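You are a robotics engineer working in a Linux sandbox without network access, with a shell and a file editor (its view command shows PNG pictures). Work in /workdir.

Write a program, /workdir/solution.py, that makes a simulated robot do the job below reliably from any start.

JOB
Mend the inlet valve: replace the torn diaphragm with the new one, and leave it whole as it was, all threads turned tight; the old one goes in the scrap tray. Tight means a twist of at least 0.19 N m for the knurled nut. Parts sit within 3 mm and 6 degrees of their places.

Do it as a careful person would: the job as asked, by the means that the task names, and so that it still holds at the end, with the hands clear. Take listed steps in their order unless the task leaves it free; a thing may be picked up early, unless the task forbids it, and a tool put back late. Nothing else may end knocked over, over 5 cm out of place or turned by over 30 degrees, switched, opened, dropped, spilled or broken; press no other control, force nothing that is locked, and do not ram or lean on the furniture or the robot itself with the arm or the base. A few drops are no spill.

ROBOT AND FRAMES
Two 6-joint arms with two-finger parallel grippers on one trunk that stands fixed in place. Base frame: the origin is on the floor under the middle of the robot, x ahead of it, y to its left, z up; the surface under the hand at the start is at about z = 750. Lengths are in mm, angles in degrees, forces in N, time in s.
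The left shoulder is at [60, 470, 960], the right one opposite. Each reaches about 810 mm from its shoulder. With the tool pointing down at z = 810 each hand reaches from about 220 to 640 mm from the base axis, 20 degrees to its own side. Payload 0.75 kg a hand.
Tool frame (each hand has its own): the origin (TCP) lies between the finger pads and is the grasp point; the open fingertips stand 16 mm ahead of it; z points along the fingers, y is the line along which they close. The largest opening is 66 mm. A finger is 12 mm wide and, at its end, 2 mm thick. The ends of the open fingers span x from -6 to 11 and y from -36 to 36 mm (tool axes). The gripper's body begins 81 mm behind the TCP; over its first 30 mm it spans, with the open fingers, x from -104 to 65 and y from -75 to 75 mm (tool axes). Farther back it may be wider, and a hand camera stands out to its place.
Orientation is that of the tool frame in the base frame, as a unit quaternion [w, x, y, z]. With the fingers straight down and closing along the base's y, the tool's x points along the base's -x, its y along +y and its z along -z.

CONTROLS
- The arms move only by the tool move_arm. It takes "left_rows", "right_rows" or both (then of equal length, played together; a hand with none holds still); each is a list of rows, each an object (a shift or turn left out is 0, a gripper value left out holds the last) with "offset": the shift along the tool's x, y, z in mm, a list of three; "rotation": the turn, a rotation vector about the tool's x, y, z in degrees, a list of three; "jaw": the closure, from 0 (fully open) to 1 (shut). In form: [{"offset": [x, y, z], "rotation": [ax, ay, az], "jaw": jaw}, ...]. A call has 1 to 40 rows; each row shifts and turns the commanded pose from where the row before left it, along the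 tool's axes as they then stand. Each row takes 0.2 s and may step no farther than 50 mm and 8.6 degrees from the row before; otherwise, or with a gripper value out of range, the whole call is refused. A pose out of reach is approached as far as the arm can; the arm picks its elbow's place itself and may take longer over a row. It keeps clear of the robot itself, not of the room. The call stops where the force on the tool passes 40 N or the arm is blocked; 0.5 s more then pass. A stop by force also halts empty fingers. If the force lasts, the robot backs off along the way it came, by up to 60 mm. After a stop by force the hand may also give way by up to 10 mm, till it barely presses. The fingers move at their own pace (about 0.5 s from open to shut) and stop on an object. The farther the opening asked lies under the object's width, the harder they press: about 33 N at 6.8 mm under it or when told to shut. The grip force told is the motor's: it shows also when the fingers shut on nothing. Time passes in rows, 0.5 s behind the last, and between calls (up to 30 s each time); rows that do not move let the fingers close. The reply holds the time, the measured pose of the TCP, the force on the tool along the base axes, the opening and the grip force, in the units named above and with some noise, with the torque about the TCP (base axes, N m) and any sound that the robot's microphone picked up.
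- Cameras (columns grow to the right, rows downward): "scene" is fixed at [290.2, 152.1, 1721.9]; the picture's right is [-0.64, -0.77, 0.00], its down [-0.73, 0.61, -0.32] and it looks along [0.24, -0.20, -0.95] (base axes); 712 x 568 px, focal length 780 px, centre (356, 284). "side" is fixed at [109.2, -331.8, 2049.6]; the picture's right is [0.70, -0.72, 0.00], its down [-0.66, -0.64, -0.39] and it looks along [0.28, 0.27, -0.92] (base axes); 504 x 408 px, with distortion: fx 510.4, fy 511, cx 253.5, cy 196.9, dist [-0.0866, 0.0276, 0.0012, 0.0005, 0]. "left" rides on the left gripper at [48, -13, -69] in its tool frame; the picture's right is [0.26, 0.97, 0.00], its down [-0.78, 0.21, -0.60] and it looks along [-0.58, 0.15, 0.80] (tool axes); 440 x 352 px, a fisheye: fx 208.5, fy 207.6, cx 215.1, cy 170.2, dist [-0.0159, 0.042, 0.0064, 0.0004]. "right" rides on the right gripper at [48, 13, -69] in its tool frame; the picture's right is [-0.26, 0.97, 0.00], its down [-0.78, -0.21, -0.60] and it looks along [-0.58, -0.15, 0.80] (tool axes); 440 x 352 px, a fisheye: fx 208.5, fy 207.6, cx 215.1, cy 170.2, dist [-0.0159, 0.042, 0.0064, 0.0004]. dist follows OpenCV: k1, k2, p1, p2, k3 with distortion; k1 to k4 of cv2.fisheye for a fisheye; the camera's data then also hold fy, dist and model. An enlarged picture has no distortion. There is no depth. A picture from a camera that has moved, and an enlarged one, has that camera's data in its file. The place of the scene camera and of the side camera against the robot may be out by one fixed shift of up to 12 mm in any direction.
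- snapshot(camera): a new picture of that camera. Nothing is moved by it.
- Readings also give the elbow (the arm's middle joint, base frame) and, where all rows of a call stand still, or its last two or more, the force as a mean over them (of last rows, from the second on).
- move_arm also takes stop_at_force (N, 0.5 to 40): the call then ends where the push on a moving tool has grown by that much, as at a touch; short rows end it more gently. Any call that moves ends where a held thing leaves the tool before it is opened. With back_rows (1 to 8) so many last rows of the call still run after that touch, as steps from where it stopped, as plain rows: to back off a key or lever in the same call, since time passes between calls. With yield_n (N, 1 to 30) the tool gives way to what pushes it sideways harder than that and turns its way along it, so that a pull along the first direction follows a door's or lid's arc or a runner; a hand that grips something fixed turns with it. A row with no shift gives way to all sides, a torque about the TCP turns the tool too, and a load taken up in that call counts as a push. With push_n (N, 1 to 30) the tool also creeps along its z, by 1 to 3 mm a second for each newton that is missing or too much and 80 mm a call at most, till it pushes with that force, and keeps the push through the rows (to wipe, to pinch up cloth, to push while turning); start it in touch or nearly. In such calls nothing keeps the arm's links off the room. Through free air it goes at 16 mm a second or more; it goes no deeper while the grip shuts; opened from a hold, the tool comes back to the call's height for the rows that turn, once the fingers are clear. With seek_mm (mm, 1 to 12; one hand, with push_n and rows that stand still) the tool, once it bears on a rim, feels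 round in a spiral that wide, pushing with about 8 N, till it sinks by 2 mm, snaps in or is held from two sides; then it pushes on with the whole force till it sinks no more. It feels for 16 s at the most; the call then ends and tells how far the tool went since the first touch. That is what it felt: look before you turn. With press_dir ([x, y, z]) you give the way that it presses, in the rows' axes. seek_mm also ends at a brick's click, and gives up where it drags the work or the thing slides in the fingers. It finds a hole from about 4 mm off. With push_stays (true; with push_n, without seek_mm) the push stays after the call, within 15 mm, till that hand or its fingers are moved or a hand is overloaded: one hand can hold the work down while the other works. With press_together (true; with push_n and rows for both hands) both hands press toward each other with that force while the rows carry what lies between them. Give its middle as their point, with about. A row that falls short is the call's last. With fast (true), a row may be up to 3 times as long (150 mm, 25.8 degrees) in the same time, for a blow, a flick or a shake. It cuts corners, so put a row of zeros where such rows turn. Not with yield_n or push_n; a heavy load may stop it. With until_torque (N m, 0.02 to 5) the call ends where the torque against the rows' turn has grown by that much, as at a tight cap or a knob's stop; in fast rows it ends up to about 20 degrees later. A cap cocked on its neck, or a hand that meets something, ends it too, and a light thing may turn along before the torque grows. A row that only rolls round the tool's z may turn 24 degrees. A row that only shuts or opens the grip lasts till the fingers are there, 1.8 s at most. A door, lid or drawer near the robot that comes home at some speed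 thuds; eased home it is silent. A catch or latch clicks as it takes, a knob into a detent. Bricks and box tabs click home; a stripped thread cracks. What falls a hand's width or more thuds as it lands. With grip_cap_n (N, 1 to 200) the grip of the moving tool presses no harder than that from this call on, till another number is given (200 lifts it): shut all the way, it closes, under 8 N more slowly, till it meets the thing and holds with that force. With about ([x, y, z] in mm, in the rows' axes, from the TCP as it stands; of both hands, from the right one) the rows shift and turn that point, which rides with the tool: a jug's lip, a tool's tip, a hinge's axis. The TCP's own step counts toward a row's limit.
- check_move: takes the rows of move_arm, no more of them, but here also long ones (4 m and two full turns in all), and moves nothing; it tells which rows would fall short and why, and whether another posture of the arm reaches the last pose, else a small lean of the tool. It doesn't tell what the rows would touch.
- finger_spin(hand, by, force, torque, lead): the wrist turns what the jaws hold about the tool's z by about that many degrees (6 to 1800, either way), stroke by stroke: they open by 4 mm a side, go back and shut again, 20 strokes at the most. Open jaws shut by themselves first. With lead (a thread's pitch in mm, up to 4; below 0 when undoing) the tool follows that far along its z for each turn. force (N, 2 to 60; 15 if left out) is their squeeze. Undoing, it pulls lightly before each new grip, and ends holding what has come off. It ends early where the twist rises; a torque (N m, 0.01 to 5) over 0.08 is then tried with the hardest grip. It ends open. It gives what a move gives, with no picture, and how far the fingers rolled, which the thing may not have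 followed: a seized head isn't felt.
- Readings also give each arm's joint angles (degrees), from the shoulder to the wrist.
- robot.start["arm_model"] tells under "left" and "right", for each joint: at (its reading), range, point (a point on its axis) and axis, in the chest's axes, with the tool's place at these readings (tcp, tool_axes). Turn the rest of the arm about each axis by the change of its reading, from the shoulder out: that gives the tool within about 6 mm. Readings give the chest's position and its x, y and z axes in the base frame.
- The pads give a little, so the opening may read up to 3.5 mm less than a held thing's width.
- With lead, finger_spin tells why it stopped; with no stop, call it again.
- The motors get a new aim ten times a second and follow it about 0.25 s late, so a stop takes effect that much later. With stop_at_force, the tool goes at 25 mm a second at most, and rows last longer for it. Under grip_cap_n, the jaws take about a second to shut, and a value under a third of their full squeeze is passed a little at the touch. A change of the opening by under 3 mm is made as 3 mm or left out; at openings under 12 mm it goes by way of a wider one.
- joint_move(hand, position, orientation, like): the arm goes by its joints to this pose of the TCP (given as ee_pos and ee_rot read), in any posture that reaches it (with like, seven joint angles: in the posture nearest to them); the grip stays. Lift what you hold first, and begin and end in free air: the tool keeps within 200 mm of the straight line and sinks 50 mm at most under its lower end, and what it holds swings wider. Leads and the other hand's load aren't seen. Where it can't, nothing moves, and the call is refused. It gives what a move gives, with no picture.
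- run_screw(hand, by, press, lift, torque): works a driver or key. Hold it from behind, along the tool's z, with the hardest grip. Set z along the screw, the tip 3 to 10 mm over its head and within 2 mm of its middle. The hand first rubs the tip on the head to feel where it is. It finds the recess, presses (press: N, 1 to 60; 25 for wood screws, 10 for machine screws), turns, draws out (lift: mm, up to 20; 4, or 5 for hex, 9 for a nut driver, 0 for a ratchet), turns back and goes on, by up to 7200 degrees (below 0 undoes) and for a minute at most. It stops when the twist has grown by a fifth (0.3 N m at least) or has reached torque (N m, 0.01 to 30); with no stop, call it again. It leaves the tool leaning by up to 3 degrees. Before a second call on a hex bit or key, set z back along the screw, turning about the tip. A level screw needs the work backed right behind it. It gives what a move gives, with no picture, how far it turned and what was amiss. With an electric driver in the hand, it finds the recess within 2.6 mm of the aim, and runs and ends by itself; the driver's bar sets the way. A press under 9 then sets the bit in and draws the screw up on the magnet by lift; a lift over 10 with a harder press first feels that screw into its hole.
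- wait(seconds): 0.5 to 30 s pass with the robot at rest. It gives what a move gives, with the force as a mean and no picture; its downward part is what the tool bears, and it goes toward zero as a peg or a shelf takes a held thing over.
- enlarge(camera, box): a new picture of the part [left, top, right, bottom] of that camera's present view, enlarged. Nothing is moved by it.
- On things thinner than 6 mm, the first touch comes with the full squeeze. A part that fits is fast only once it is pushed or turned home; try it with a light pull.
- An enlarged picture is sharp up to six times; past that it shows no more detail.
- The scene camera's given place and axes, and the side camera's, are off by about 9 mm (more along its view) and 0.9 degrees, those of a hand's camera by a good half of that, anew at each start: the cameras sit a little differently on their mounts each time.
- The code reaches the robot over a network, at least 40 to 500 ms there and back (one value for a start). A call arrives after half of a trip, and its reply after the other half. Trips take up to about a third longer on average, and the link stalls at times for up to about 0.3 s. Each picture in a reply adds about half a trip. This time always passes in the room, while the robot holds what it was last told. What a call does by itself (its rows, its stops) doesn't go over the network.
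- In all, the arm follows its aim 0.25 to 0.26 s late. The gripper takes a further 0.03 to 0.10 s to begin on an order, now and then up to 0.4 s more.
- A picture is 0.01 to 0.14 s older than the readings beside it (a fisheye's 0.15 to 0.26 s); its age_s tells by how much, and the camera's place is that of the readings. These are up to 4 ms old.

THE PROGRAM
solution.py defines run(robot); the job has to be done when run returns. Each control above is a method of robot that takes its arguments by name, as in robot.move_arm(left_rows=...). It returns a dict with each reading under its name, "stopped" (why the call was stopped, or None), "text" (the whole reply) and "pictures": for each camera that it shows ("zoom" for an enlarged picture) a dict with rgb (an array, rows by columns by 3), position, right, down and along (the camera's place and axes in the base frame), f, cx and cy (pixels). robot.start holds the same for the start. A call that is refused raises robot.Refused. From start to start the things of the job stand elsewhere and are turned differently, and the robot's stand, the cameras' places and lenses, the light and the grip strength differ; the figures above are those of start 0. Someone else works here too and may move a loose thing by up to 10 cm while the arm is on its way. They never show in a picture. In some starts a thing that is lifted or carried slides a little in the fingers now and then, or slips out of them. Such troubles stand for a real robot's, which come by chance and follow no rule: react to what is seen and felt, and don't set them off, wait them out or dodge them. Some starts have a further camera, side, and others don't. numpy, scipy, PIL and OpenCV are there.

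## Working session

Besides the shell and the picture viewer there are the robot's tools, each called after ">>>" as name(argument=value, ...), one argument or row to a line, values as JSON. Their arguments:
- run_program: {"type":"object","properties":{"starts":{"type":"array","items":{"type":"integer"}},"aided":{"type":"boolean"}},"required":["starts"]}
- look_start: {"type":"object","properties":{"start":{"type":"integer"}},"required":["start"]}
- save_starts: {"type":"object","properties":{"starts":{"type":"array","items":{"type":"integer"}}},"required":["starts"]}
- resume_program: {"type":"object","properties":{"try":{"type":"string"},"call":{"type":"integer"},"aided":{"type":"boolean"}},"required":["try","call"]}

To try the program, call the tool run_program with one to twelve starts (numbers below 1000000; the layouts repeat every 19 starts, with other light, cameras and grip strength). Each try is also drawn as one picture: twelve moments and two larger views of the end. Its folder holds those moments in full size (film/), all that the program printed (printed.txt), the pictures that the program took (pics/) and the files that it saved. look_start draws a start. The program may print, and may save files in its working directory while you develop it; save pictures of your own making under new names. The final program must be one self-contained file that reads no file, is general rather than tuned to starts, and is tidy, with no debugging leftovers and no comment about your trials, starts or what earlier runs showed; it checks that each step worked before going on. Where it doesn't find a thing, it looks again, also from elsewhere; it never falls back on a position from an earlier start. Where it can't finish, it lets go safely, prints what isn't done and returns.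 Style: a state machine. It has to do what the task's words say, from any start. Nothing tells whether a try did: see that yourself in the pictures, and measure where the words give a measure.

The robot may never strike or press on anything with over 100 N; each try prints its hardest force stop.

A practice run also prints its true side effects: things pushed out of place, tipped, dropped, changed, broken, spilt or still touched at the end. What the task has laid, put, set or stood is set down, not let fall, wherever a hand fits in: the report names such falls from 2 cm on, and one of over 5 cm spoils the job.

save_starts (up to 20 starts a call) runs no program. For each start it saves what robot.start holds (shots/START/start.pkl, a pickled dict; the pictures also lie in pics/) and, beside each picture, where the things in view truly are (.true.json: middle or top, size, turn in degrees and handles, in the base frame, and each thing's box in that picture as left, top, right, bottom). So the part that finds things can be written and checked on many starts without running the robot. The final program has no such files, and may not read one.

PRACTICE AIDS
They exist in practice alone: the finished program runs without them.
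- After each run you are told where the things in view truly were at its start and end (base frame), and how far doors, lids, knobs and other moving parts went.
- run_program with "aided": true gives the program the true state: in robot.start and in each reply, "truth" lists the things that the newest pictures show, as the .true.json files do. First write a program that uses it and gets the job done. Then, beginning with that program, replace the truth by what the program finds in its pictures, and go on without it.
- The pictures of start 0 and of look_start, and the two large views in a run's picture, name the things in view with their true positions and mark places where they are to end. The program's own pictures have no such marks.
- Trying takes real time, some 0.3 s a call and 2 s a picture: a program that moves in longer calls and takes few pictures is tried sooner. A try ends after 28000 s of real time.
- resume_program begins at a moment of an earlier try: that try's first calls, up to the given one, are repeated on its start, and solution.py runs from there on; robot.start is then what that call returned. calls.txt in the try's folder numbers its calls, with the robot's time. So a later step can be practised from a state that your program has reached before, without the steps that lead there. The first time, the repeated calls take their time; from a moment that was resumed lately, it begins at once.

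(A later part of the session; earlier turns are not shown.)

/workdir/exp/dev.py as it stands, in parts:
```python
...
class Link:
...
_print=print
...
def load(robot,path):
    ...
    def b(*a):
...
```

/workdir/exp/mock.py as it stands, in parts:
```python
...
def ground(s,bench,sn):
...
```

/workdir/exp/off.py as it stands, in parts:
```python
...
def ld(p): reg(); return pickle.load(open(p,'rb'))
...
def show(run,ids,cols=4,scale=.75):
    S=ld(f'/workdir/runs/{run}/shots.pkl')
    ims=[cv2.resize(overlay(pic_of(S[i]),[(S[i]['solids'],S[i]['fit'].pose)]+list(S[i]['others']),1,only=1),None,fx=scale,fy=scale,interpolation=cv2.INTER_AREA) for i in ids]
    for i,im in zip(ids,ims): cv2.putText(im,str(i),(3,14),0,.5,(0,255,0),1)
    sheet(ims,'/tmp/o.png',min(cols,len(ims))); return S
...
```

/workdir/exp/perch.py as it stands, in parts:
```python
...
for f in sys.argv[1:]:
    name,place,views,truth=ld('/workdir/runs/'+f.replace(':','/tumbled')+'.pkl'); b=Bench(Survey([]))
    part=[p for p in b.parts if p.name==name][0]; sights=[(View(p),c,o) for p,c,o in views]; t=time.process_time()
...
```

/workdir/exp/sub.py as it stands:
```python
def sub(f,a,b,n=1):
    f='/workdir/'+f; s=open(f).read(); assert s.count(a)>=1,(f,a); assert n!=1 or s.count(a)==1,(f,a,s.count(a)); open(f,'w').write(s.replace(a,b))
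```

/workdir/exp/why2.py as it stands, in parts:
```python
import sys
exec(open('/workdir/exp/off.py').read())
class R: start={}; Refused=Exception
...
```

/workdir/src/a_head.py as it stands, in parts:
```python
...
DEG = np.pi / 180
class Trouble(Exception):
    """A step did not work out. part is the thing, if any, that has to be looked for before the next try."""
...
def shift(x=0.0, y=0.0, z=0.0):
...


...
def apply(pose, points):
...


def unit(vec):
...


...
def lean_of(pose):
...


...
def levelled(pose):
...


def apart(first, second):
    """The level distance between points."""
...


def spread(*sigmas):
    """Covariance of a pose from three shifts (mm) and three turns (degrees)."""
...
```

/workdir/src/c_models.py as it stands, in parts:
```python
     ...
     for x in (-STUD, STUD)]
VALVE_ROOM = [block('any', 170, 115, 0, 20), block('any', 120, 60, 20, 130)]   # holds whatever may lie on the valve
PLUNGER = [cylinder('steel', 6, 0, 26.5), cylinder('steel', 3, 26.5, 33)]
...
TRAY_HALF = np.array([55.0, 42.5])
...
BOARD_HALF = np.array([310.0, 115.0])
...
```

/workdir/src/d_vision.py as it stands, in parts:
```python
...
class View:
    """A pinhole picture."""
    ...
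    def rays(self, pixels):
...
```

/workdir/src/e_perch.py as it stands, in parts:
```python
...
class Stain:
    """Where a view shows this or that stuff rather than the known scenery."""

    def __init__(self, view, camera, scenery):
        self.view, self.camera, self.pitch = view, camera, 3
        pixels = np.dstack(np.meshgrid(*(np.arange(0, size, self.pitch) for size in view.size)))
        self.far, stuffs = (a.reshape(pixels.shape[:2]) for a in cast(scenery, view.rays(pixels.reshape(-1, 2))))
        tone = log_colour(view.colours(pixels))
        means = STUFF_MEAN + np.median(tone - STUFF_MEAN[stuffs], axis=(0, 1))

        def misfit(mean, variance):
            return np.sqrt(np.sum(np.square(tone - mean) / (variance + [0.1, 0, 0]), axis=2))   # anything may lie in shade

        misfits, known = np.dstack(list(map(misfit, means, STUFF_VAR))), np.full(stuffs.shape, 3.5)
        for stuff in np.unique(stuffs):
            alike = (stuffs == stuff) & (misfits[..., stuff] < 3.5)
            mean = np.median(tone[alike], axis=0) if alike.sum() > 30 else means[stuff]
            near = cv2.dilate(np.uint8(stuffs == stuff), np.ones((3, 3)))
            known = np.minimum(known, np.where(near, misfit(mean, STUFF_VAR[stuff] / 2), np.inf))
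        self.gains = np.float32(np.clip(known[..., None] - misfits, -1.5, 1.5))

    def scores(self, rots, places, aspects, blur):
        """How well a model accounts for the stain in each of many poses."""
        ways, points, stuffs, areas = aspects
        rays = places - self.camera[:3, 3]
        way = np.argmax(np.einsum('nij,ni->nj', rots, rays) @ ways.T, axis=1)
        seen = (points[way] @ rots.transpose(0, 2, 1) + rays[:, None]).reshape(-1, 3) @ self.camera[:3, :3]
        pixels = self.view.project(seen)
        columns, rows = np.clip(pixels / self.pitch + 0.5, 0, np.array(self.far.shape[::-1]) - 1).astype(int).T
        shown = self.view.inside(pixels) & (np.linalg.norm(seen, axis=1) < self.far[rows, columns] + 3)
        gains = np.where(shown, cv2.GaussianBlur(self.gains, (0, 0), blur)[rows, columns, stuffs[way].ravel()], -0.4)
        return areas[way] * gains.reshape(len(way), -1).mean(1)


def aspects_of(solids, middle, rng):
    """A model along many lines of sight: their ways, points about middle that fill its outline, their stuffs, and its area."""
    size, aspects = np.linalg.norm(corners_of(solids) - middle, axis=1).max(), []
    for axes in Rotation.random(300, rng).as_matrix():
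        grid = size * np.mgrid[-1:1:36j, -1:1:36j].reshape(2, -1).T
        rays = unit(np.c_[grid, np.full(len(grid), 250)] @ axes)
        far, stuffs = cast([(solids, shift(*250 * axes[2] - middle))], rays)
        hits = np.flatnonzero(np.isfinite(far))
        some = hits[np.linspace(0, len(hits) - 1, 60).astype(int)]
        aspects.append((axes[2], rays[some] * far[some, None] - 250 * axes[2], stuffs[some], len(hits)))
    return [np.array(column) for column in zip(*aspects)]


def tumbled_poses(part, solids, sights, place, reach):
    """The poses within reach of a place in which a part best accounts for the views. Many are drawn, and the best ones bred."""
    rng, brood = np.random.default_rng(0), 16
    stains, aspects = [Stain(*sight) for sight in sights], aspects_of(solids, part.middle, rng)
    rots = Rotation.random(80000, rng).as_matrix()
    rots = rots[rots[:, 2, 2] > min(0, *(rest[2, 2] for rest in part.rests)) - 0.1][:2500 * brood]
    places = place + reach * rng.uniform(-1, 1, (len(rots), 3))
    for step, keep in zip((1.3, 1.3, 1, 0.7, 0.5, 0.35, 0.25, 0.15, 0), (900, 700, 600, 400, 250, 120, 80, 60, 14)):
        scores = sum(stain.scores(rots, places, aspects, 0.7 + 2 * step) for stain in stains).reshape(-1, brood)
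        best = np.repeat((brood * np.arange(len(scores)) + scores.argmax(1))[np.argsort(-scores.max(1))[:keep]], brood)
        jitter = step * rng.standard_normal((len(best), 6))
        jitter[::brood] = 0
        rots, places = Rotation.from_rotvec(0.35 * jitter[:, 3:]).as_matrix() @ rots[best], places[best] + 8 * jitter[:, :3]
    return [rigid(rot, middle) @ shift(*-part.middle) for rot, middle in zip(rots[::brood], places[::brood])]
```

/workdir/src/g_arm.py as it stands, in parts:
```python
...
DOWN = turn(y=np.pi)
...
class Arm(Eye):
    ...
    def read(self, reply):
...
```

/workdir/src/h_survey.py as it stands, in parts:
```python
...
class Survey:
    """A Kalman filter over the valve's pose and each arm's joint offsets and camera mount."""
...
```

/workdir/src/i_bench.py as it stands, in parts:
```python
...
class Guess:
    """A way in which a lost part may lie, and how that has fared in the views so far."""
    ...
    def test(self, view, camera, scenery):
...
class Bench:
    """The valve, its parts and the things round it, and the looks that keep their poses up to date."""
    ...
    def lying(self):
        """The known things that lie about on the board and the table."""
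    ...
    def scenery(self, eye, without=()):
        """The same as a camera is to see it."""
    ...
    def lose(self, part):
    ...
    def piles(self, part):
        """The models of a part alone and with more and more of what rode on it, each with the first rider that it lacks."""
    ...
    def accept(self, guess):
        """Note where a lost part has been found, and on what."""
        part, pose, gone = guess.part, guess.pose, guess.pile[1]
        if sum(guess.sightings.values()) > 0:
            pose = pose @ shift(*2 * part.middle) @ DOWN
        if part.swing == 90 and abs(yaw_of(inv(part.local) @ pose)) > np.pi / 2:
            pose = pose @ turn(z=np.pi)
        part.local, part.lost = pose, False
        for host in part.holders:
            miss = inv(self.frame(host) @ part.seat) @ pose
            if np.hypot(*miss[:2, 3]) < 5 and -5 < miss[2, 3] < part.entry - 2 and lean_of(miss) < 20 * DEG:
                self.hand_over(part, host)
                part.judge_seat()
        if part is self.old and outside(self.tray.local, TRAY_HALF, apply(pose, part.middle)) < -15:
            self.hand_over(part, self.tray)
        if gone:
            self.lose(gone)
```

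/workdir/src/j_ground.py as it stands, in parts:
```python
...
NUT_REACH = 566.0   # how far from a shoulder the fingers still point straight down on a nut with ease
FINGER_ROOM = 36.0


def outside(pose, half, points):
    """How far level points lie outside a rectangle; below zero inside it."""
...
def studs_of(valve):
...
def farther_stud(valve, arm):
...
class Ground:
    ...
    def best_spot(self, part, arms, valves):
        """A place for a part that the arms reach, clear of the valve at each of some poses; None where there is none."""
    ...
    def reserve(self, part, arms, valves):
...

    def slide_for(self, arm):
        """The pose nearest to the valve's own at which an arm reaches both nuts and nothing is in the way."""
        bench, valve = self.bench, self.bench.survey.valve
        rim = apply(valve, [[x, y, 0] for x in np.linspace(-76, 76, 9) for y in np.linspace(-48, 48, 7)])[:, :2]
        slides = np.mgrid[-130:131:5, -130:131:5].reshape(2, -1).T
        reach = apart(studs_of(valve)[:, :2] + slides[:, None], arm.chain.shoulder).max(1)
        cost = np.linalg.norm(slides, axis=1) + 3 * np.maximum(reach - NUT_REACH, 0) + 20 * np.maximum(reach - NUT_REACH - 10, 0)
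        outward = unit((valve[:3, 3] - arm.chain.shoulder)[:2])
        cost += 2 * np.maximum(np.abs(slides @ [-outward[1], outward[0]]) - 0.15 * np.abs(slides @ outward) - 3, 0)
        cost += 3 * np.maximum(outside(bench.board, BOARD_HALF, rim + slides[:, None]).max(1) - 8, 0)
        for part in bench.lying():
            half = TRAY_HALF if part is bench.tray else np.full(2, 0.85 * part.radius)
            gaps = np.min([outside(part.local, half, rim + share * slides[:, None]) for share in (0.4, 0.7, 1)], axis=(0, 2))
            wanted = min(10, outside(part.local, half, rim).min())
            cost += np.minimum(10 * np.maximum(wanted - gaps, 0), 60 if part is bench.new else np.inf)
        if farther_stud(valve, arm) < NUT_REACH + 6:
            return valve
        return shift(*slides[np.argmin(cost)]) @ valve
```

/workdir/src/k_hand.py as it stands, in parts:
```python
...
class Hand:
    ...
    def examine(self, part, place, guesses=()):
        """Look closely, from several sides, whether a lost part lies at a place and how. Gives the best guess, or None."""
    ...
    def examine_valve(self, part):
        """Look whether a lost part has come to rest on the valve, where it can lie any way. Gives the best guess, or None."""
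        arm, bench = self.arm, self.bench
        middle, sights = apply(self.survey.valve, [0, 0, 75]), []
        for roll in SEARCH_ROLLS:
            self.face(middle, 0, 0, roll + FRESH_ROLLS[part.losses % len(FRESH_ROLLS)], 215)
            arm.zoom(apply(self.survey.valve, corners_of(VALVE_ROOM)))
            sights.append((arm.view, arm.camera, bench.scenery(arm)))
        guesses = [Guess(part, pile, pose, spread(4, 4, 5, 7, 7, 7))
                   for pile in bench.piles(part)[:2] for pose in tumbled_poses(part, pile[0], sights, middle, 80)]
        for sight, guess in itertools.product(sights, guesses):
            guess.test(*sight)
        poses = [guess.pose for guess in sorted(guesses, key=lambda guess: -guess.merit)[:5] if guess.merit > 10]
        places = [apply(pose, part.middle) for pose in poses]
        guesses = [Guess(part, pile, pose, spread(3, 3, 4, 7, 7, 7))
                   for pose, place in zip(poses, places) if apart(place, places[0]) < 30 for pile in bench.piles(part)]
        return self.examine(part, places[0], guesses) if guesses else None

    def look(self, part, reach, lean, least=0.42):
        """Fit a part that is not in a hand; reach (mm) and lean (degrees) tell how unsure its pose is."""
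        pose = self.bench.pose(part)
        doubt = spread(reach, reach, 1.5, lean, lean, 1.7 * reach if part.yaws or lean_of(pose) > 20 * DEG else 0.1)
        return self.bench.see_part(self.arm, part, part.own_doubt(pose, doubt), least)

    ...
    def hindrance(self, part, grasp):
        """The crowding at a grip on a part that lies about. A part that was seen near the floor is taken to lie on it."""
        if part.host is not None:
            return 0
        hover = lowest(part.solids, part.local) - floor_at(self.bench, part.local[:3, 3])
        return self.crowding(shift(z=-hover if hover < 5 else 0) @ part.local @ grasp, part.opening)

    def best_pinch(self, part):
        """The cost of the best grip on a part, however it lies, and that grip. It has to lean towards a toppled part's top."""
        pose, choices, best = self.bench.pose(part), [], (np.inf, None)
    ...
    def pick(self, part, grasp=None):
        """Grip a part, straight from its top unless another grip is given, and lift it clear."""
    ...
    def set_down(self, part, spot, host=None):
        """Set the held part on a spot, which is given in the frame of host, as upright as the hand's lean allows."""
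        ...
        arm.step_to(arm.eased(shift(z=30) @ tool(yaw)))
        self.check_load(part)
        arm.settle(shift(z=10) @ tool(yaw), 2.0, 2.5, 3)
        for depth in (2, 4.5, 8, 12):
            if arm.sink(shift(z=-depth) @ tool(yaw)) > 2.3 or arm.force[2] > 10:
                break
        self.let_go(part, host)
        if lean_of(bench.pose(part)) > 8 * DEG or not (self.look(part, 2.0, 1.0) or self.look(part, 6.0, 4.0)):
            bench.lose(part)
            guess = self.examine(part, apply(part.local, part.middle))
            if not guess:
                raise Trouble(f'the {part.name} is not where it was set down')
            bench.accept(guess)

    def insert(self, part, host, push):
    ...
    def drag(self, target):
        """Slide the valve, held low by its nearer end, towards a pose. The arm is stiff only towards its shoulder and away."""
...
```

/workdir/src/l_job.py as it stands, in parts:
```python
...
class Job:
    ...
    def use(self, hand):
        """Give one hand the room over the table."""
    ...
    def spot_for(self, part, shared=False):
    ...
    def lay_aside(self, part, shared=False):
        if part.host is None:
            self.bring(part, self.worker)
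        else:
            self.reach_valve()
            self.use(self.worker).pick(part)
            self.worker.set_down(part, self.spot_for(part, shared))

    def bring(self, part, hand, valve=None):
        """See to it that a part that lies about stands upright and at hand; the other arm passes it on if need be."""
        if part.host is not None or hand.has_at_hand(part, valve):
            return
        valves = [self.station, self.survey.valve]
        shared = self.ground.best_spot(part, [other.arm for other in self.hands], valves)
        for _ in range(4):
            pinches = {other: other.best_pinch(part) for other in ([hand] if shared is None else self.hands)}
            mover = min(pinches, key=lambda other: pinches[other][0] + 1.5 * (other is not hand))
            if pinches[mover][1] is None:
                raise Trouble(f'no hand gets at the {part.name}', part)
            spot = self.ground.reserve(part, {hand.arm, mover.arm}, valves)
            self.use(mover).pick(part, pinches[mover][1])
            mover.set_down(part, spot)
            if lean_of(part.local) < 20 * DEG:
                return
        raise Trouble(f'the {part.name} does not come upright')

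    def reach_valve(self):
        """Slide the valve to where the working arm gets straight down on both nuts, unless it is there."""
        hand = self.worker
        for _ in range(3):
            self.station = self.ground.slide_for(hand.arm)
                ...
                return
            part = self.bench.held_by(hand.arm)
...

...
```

View /tmp/o.png

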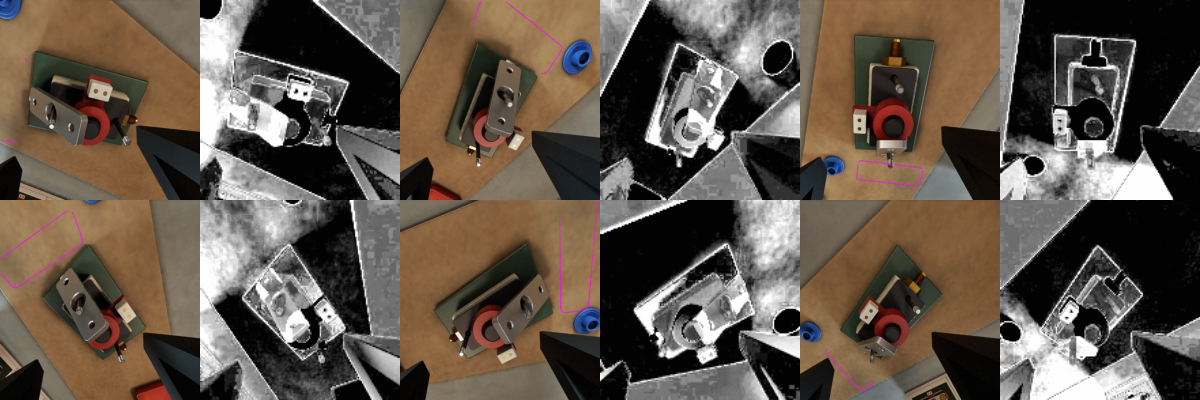

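```bash
cd /workdir && cp -r src old_src_074 && cat > /tmp/ed.py <<'EOF'
exec(open('/workdir/exp/sub.py').read())
sub('src/e_perch.py', """        rots, places = Rotation.from_rotvec(0.35 * jitter[:, 3:]).as_matrix() @ rots[best], places[best] + 8 * jitter[:, :3]
""", """        rots = Rotation.from_rotvec(0.35 * jitter[:, 3:]).as_matrix() @ rots[best]
        places = np.clip(places[best] + 8 * jitter[:, :3], place - reach, place + reach)
""")
sub('src/k_hand.py', """        guesses = [Guess(part, pile, pose, spread(4, 4, 5, 7, 7, 7))
                   for pile in bench.piles(part)[:2] for pose in tumbled_poses(part, pile[0], sights, middle, 80)]
""", """        regions = [(middle, 75)] + [(stud - [0, 0, 30], 24) for stud in studs_of(self.survey.valve)]
        guesses = [Guess(part, pile, pose, spread(4, 4, 5, 7, 7, 7)) for pile in bench.piles(part)[:2]
                   for region in regions for pose in tumbled_poses(part, pile[0], sights, *region)]
""")
sub('src/i_bench.py', """        if sum(guess.sightings.values()) > 0:
""", """        if sum(guess.sightings.values()) > 0 or (part is self.yoke and pose[2, 2] < 0):   # the yoke's faces are alike
""")
EOF
python3 /tmp/ed.py
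cat > exp/perch2.py <<'EOF'
exec(open('/workdir/exp/off.py').read())
from multiprocessing import Pool
def one(f):
    name,place,views,truth=ld(f); b=Bench(Survey([]))
    part=[p for p in b.parts if p.name==name][0]; sights=[(View(p),c,o) for p,c,o in views]; t=time.process_time()
    valve=[views[0][1]@p for s,p in views[0][2] if s[0].stuff=='green'][0]
    pile=b.piles(part)[-1 if name=='bonnet' else 0]; out=[]
    for reg_ in [(place,75)]+[(s-[0,0,30],24) for s in studs_of(valve)]:
        gs=[Guess(part,pile,p,spread(4,4,5,7,7,7)) for p in tumbled_poses(part,pile[0],sights,*reg_)]
        for s,g in itertools.product(sights,gs): g.test(*s)
        r=max(gs,key=lambda g:g.merit); out.append('%d/%.2f %s L%.0f'%(r.merit,r.trust,apply(r.pose,part.middle).round(),lean_of(r.pose)/DEG))
    return ' '.join([f[14:],name,'%.0fs'%(time.process_time()-t),' | '.join(out),str([t['centre'] for t in truth or [] if name.split()[-1] in t['name']])])
for f in sys.argv[1:]: _print(one('/workdir/runs/'+f.replace(':','/tumbled')+'.pkl'),flush=True)
EOF
ls runs/*/tumbled*.pkl | sed 's/runs.//; s/.tumbled/:/; s/.pkl//' | awk -F: '!s[$1]++ || $1 ~ /120/' | tr '\n' ' '; nproc; time python3 exp/perch2.py 074_start120:328 074_start120:530 074_start120:689
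```

```text
072_start111:410 073_start106:482 074_start114:404 074_start115:334 074_start117:350 074_start118:238 074_start119:473 074_start120:1040 074_start120:1083 074_start120:1108 074_start120:328 074_start120:493 074_start120:530 074_start120:689 074_start120:917 074_start120:953 074_start120:988 074_start121:272 074_start122:413 074_start123:390 074_start124:1018 2
074_start120/tumbled328.pkl yoke 11s -94/0.00 [ 520. -217.  826.] L149 | 13/0.37 [ 503. -131.  847.] L98 | 59/0.79 [ 490. -184.  837.] L127 [[495.0, -177.0, 836.0]]
074_start120/tumbled530.pkl yoke 10s -140/0.00 [ 509. -220.  835.] L143 | 1/0.33 [ 505. -138.  835.] L125 | -113/0.00 [ 498. -203.  866.] L172 [[495.0, -177.0, 835.0]]
074_start120/tumbled689.pkl yoke 9s -129/0.00 [ 508. -219.  833.] L158 | -27/0.30 [ 504. -138.  834.] L68 | -122/0.27 [ 490. -200.  868.] L161 [[495.0, -177.0, 835.0]]
real	0m29.813s
user	0m27.454s
sys	0m2.261s
```

```bash
cd /workdir && cat > exp/perch3.py <<'EOF'
exec(open('/workdir/exp/off.py').read())
import glob
for f in sorted(glob.glob('/workdir/runs/*/tumbled*.pkl')):
    name,place,views,truth=ld(f)
    c=[t['centre'] for t in truth or [] if name.split()[-1] in t['name'] and (name!='torn diaphragm' or 'torn' in t['name'])]
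    d=[(np.array(x)-place).round().tolist() for x in c]
    if any(np.abs(x).max()<85 for x in d) or not d: _print(f[14:],name,d)
EOF
python3 exp/perch3.py; ls runs/071_start170 | head; grep -c . runs/071_start170/calls.txt; cat runs/071_start170/printed.txt | head -5
```

```text
072_start111/tumbled410.pkl yoke [[-4.0, 0.0, 36.0]]
073_start106/tumbled482.pkl bonnet [[14.0, -22.0, 22.0]]
074_start118/tumbled238.pkl knurled nut [[138.0, 112.0, -71.0], [8.0, -33.0, 32.0]]
074_start120/tumbled328.pkl yoke [[10.0, -32.0, 1.0]]
074_start120/tumbled493.pkl yoke [[10.0, -32.0, 1.0]]
074_start120/tumbled530.pkl yoke [[10.0, -32.0, -0.0]]
074_start120/tumbled689.pkl yoke [[10.0, -32.0, -0.0]]
074_start121/tumbled272.pkl knurled nut [[-94.0, -39.0, -67.0], [3.0, -37.0, 39.0]]
074_start121/tumbled656.pkl torn diaphragm [[-15.0, 43.0, -19.0]]
074_start122/tumbled413.pkl yoke [[14.0, -81.0, -65.0]]
074_start122/tumbled438.pkl yoke [[14.0, -81.0, -65.0]]
074_start122/tumbled463.pkl yoke [[14.0, -81.0, -65.0]]
074_start122/tumbled488.pkl yoke [[14.0, -81.0, -65.0]]
074_start122/tumbled513.pkl yoke [[14.0, -81.0, -65.0]]
074_start122/tumbled538.pkl yoke [[14.0, -81.0, -65.0]]
074_start123/tumbled390.pkl yoke [[35.0, 73.0, -62.0]]
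074_start123/tumbled415.pkl yoke [[35.0, 73.0, -62.0]]
074_start123/tumbled440.pkl yoke [[34.0, 73.0, -62.0]]
074_start123/tumbled465.pkl yoke [[34.0, 73.0, -62.0]]
074_start123/tumbled490.pkl yoke [[34.0, 73.0, -62.0]]
074_start123/tumbled515.pkl yoke [[34.0, 73.0, -62.0]]
074_start124/tumbled510.pkl torn diaphragm [[1.0, 3.0, -23.0]]
calls.txt
film
film.png
pics
printed.txt
solution.py
1873
build_up: something has slipped out of the right hand
The yoke shows nowhere; it will be felt for where it came from.
build_up: the yoke is not where it was
The yoke shows nowhere; it will be felt for where it came from.
build_up: the yoke is not where it was
```

```bash
cd /workdir && cat > /tmp/ed.py <<'EOF'
exec(open('/workdir/exp/sub.py').read())
sub('src/e_perch.py', '''    """Where a view shows this or that stuff rather than the known scenery."""
''', '''    """Where a view shows this or that stuff rather than the known scenery and, as a last layer, where it shows edges."""
''')
sub('src/e_perch.py', """        self.gains = np.float32(np.clip(known[..., None] - misfits, -1.5, 1.5))
""", """        steps = np.linalg.norm(np.gradient(tone, axis=(0, 1)), axis=(0, 3))
        edges = 1.5 * np.log2(cv2.dilate(steps, np.ones((2, 2))) / 0.1 + 0.01)
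        self.gains = np.float32(np.clip(np.dstack([known[..., None] - misfits, edges]), -1.5, 1.5))
""")
sub('src/e_perch.py', '''their ways, points about middle that fill its outline, their stuffs, and its area."""''',
 '''their ways, points about middle in and on its outline, their layers, and its area."""''')
sub('src/e_perch.py', """        hits = np.flatnonzero(np.isfinite(far))
        some = hits[np.linspace(0, len(hits) - 1, 60).astype(int)]
        aspects.append((axes[2], rays[some] * far[some, None] - 250 * axes[2], stuffs[some], len(hits)))
""", """        area = np.uint8(np.isfinite(far)).reshape(36, 36)
        some = np.concatenate([hits[np.linspace(0, len(hits) - 1, 40).astype(int)]
                               for hits in map(np.flatnonzero, (area, area - cv2.erode(area, np.ones((3, 3)))))])
        aspects.append((axes[2], rays[some] * far[some, None] - 250 * axes[2], np.r_[stuffs[some[:40]], [-1] * 40], area.sum()))
""")
sub('src/e_perch.py', "ways, points, stuffs, areas = aspects", "ways, points, layers, areas = aspects")
sub('src/e_perch.py', "stuffs[way].ravel()", "layers[way].ravel()")
EOF
python3 /tmp/ed.py
(python3 exp/perch2.py 074_start120:328 074_start120:493 074_start120:530 074_start120:689 072_start111:410 073_start106:482 > /tmp/a.txt &
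python3 exp/perch2.py 074_start118:238 074_start121:272 074_start121:656 074_start124:510 074_start122:413 074_start123:390 > /tmp/b.txt; wait); cat /tmp/a.txt /tmp/b.txt
```

```text
074_start120/tumbled328.pkl yoke 10s 212/0.94 [ 491. -182.  837.] L55 | -17/0.28 [ 487. -126.  837.] L52 | 213/0.93 [ 491. -182.  837.] L54 [[495.0, -177.0, 836.0]]
074_start120/tumbled493.pkl yoke 10s 203/0.95 [ 491. -182.  837.] L54 | -17/0.30 [ 486. -128.  843.] L133 | 203/0.94 [ 491. -182.  837.] L54 [[495.0, -177.0, 836.0]]
074_start120/tumbled530.pkl yoke 9s 215/0.91 [ 490. -183.  837.] L53 | -12/0.25 [ 486. -131.  843.] L48 | 215/0.91 [ 490. -183.  837.] L53 [[495.0, -177.0, 835.0]]
074_start120/tumbled689.pkl yoke 11s 208/0.94 [ 491. -183.  836.] L127 | -26/0.24 [ 491. -131.  847.] L50 | 205/0.88 [ 491. -183.  836.] L53 [[495.0, -177.0, 835.0]]
072_start111/tumbled410.pkl yoke 10s 196/0.86 [406. -64. 867.] L56 | 76/0.67 [403. -55. 864.] L55 | 55/0.67 [410. -74. 859.] L52 [[411.0, -62.0, 868.0]]
073_start106/tumbled482.pkl bonnet 12s 52/0.66 [433.  84. 823.] L131 | 63/0.69 [433.  84. 824.] L131 | 182/0.94 [434.  42. 860.] L49 [[438.0, 40.0, 858.0]]
074_start118/tumbled238.pkl knurled nut 8s 44/0.82 [ 421. -137.  872.] L55 | 9/0.00 [412. -38. 822.] L76 | 72/1.00 [ 421. -137.  871.] L175 [[557.0, 13.0, 766.0], [427.0, -132.0, 869.0]]
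074_start121/tumbled272.pkl knurled nut 7s 25/0.44 [428.  40. 865.] L56 | -5/0.00 [427. 139. 815.] L105 | 50/0.93 [428.  39. 864.] L3 [[336.0, 38.0, 763.0], [433.0, 40.0, 869.0]]
074_start121/tumbled656.pkl torn diaphragm 9s 120/0.83 [409. 120. 790.] L178 | 136/0.77 [409. 120. 808.] L0 | -66/0.00 [425.  60. 849.] L104 [[299.0, -9.0, 761.0], [413.0, 120.0, 812.0]]
074_start124/tumbled510.pkl torn diaphragm 10s 34/0.60 [407. -51. 795.] L158 | -17/0.48 [399. -51. 816.] L24 | -37/0.25 [402. -56. 811.] L35 [[452.0, -208.0, 770.0], [403.0, -56.0, 809.0]]
074_start122/tumbled413.pkl yoke 12s 246/0.98 [ 560. -306.  770.] L142 | -46/0.29 [ 547. -218.  853.] L145 | -80/0.25 [ 542. -260.  844.] L42 [[551.0, -304.0, 769.0]]
074_start123/tumbled390.pkl yoke 11s 223/0.88 [481. 170. 768.] L32 | -49/0.37 [463. 149. 820.] L134 | -36/0.00 [430.  57. 821.] L61 [[480.0, 164.0, 771.0]]
```

```bash
cd /workdir && cat > /tmp/ed.py <<'EOF'
exec(open('/workdir/exp/sub.py').read())
s=open('/workdir/src/j_ground.py').read()
i=s.index("    def slide_for(self, arm):")
s=s[:i]+'''    def slide_costs(self, arm, parts):
        """How awkward each of the valve's slides is for an arm, with some parts to keep clear of."""
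        bench, valve = self.bench, self.bench.survey.valve
        rim = apply(valve, [[*PLATE_HALF * (x, y), 0] for x in np.linspace(-1, 1, 9) for y in np.linspace(-1, 1, 7)])[:, :2]
        outward = unit((valve[:3, 3] - arm.chain.shoulder)[:2])
        cost = np.linalg.norm(SLIDES, axis=1)
        cost += 2 * np.maximum(np.abs(SLIDES @ [-outward[1], outward[0]]) - 0.15 * np.abs(SLIDES @ outward) - 3, 0)
        cost += 3 * np.maximum(outside(bench.board, BOARD_HALF, rim + SLIDES[:, None]).max(1) - 8, 0)
        for part in parts:
            half = TRAY_HALF if part is bench.tray else np.full(2, 0.85 * part.radius)
            gaps = np.min([outside(part.local, half, rim + share * SLIDES[:, None]) for share in (0.4, 0.7, 1)], axis=(0, 2))
            wanted = min(10, outside(part.local, half, rim).min())
            cost += np.minimum(10 * np.maximum(wanted - gaps, 0), 60 if part is bench.new else np.inf)
        return cost

    def slide_for(self, arm):
        """The pose nearest to the valve's own at which an arm reaches both nuts and nothing is in the way."""
        valve = self.bench.survey.valve
        if farther_stud(valve, arm) < NUT_REACH + 6:
            return valve
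        excess = apart(studs_of(valve)[:, :2] + SLIDES[:, None], arm.chain.shoulder).max(1) - NUT_REACH
        cost = self.slide_costs(arm, self.bench.lying()) + 3 * np.maximum(excess, 0) + 20 * np.maximum(excess - 10, 0)
        return shift(*SLIDES[np.argmin(cost)]) @ valve

    def slide_from(self, part, arm):
        """A pose of the valve, near its own and within an arm's reach, that leaves the hand more room round a part."""
        valve = self.bench.survey.valve
        gaps = outside(valve, PLATE_HALF, apply(part.local, part.middle)[:2] - SLIDES)
        excess = apart(valve[:2, 3] + SLIDES, arm.chain.shoulder) - DRAG_REACH
        cost = self.slide_costs(arm, [other for other in self.bench.lying() if other is not part])
        return shift(*SLIDES[np.argmin(cost + 7 * np.maximum(100 - gaps, 0) + 20 * np.maximum(excess, 0))]) @ valve
'''
open('/workdir/src/j_ground.py','w').write(s)
sub('src/j_ground.py', """FINGER_ROOM = 36.0
""", """DRAG_REACH = 600.0   # how far from a shoulder the valve is still pushed with ease
FINGER_ROOM = 36.0
SLIDES = np.mgrid[-130:131:5, -130:131:5].reshape(2, -1).T
""")
sub('src/c_models.py', """VALVE_ROOM = [""", """PLATE_HALF = np.array([76.0, 48.0])
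VALVE_ROOM = [""")
sub('src/k_hand.py', """            bench.lose(part)
            guess = self.examine(part, apply(part.local, part.middle))
            if not guess:
                raise Trouble(f'the {part.name} is not where it was set down')
            bench.accept(guess)
""", """            self.find_again(part)
""")
sub('src/k_hand.py', """    def look(self, part, reach, lean, least=0.42):
""", '''    def find_again(self, part):
        """Look how a part lies that may have toppled or slid a little."""
        self.bench.lose(part)
        guess = self.examine(part, apply(part.local, part.middle))
        if not guess:
            raise Trouble(f'the {part.name} has not stayed where it was')
        self.bench.accept(guess)

    def look(self, part, reach, lean, least=0.42):
''')
sub('src/l_job.py', """        if part.host is None:
            self.bring(part, self.worker)
        else:
            self.reach_valve()
            self.use(self.worker).pick(part)
            self.worker.set_down(part, self.spot_for(part, shared))
""", """        if part.host is not None:
            self.reach_valve()
            self.use(self.worker).pick(part)
            self.worker.set_down(part, self.spot_for(part, shared))
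        elif part.losses:
            self.bring(part, self.worker)
""")
sub('src/l_job.py', """        valves = [self.station, self.survey.valve]
        shared = self.ground.best_spot(part, [other.arm for other in self.hands], valves)
        for _ in range(4):
""", """        shared = self.ground.best_spot(part, [other.arm for other in self.hands], [self.station, self.survey.valve])
        for _ in range(5):
""")
sub('src/l_job.py', """                raise Trouble(f'no hand gets at the {part.name}', part)
            spot = self.ground.reserve(part, {hand.arm, mover.arm}, valves)
""", """                self.make_room(part)
                continue
            spot = self.ground.reserve(part, {hand.arm, mover.arm}, [self.station, self.survey.valve])
""")
sub('src/l_job.py', """    def reach_valve(self):
""", '''    def make_room(self, part):
        """Slide the valve away from a part that lies too close by it."""
        target = self.ground.slide_from(part, self.worker.arm)
        if apart(part.local[:3, 3], self.survey.valve[:3, 3]) > 170 or apart(target[:3, 3], self.survey.valve[:3, 3]) < 12:
            raise Trouble(f'no hand gets at the {part.name}', part)
        self.use(self.worker).drag(target)
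        self.worker.find_again(part)

    def reach_valve(self):
''')
EOF
python3 /tmp/ed.py
cat > exp/why2.py <<'EOF'
import sys
exec(open('/workdir/exp/off.py').read())
class R: start={}; Refused=Exception
for a in sys.argv[1:]:
    run,f,name=a.split(':')
    job=load(R,f'/workdir/runs/{run}/{f}.pkl'); b=job.bench; part=getattr(b,name); v=job.survey.valve; h=job.worker
    if name=='yoke' and lean_of(part.local)>np.pi/2: part.local=part.local@shift(*2*part.middle)@DOWN
    t=job.ground.slide_from(part,h.arm); job.survey.valve=t; s=(t-v)[:2,3]
    r=h.best_pinch(part)[0]
    if name=='yoke': part.local=levelled(part.local); part.local[2,3]=b.level
    rim = apply(t, [[x, y, 0] for x in (-76,76) for y in (-48,48)])[:, :2]
    _print(a,s,'pinch %.1f flat %.1f'%(r,h.best_pinch(part)[0]),'gap %.0f'%outside(t,PLATE_HALF,apply(part.local,part.middle)),'over %.0f'%outside(b.board,BOARD_HALF,rim).max(),'again',(job.ground.slide_from(part,h.arm)-t)[:2,3])
EOF
python3 exp/why2.py 074_start114:s0413_strip:coil 074_start115:s0343_strip:yoke 074_start119:s0692_build_up:coil 074_start122:s0422_strip:yoke 074_start123:s0399_strip:yoke 074_start120:s0937_build_up:bonnet 074_start119:s0492_take_out_old:old
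```

```text
074_start114:s0413_strip:coil [-55. -60.] pinch 21.2 flat 21.2 gap 100 over 27 again [0. 0.]
074_start115:s0343_strip:yoke [15. 90.] pinch 3.3 flat 1.7 gap 101 over -41 again [0. 0.]
074_start119:s0692_build_up:coil [-40. -60.] pinch 0.4 flat 0.4 gap 99 over 8 again [0. 0.]
074_start122:s0422_strip:yoke [  5. 105.] pinch inf flat 1.8 gap 98 over -13 again [-5.  0.]
074_start123:s0399_strip:yoke [ -25. -100.] pinch inf flat 1.9 gap 98 over 23 again [0. 0.]
074_start120:s0937_build_up:bonnet [30. 25.] pinch inf flat inf gap 100 over -23 again [0. 0.]
074_start119:s0492_take_out_old:old [30. 20.] pinch 30.2 flat 30.2 gap 102 over -49 again [0. 0.]
```

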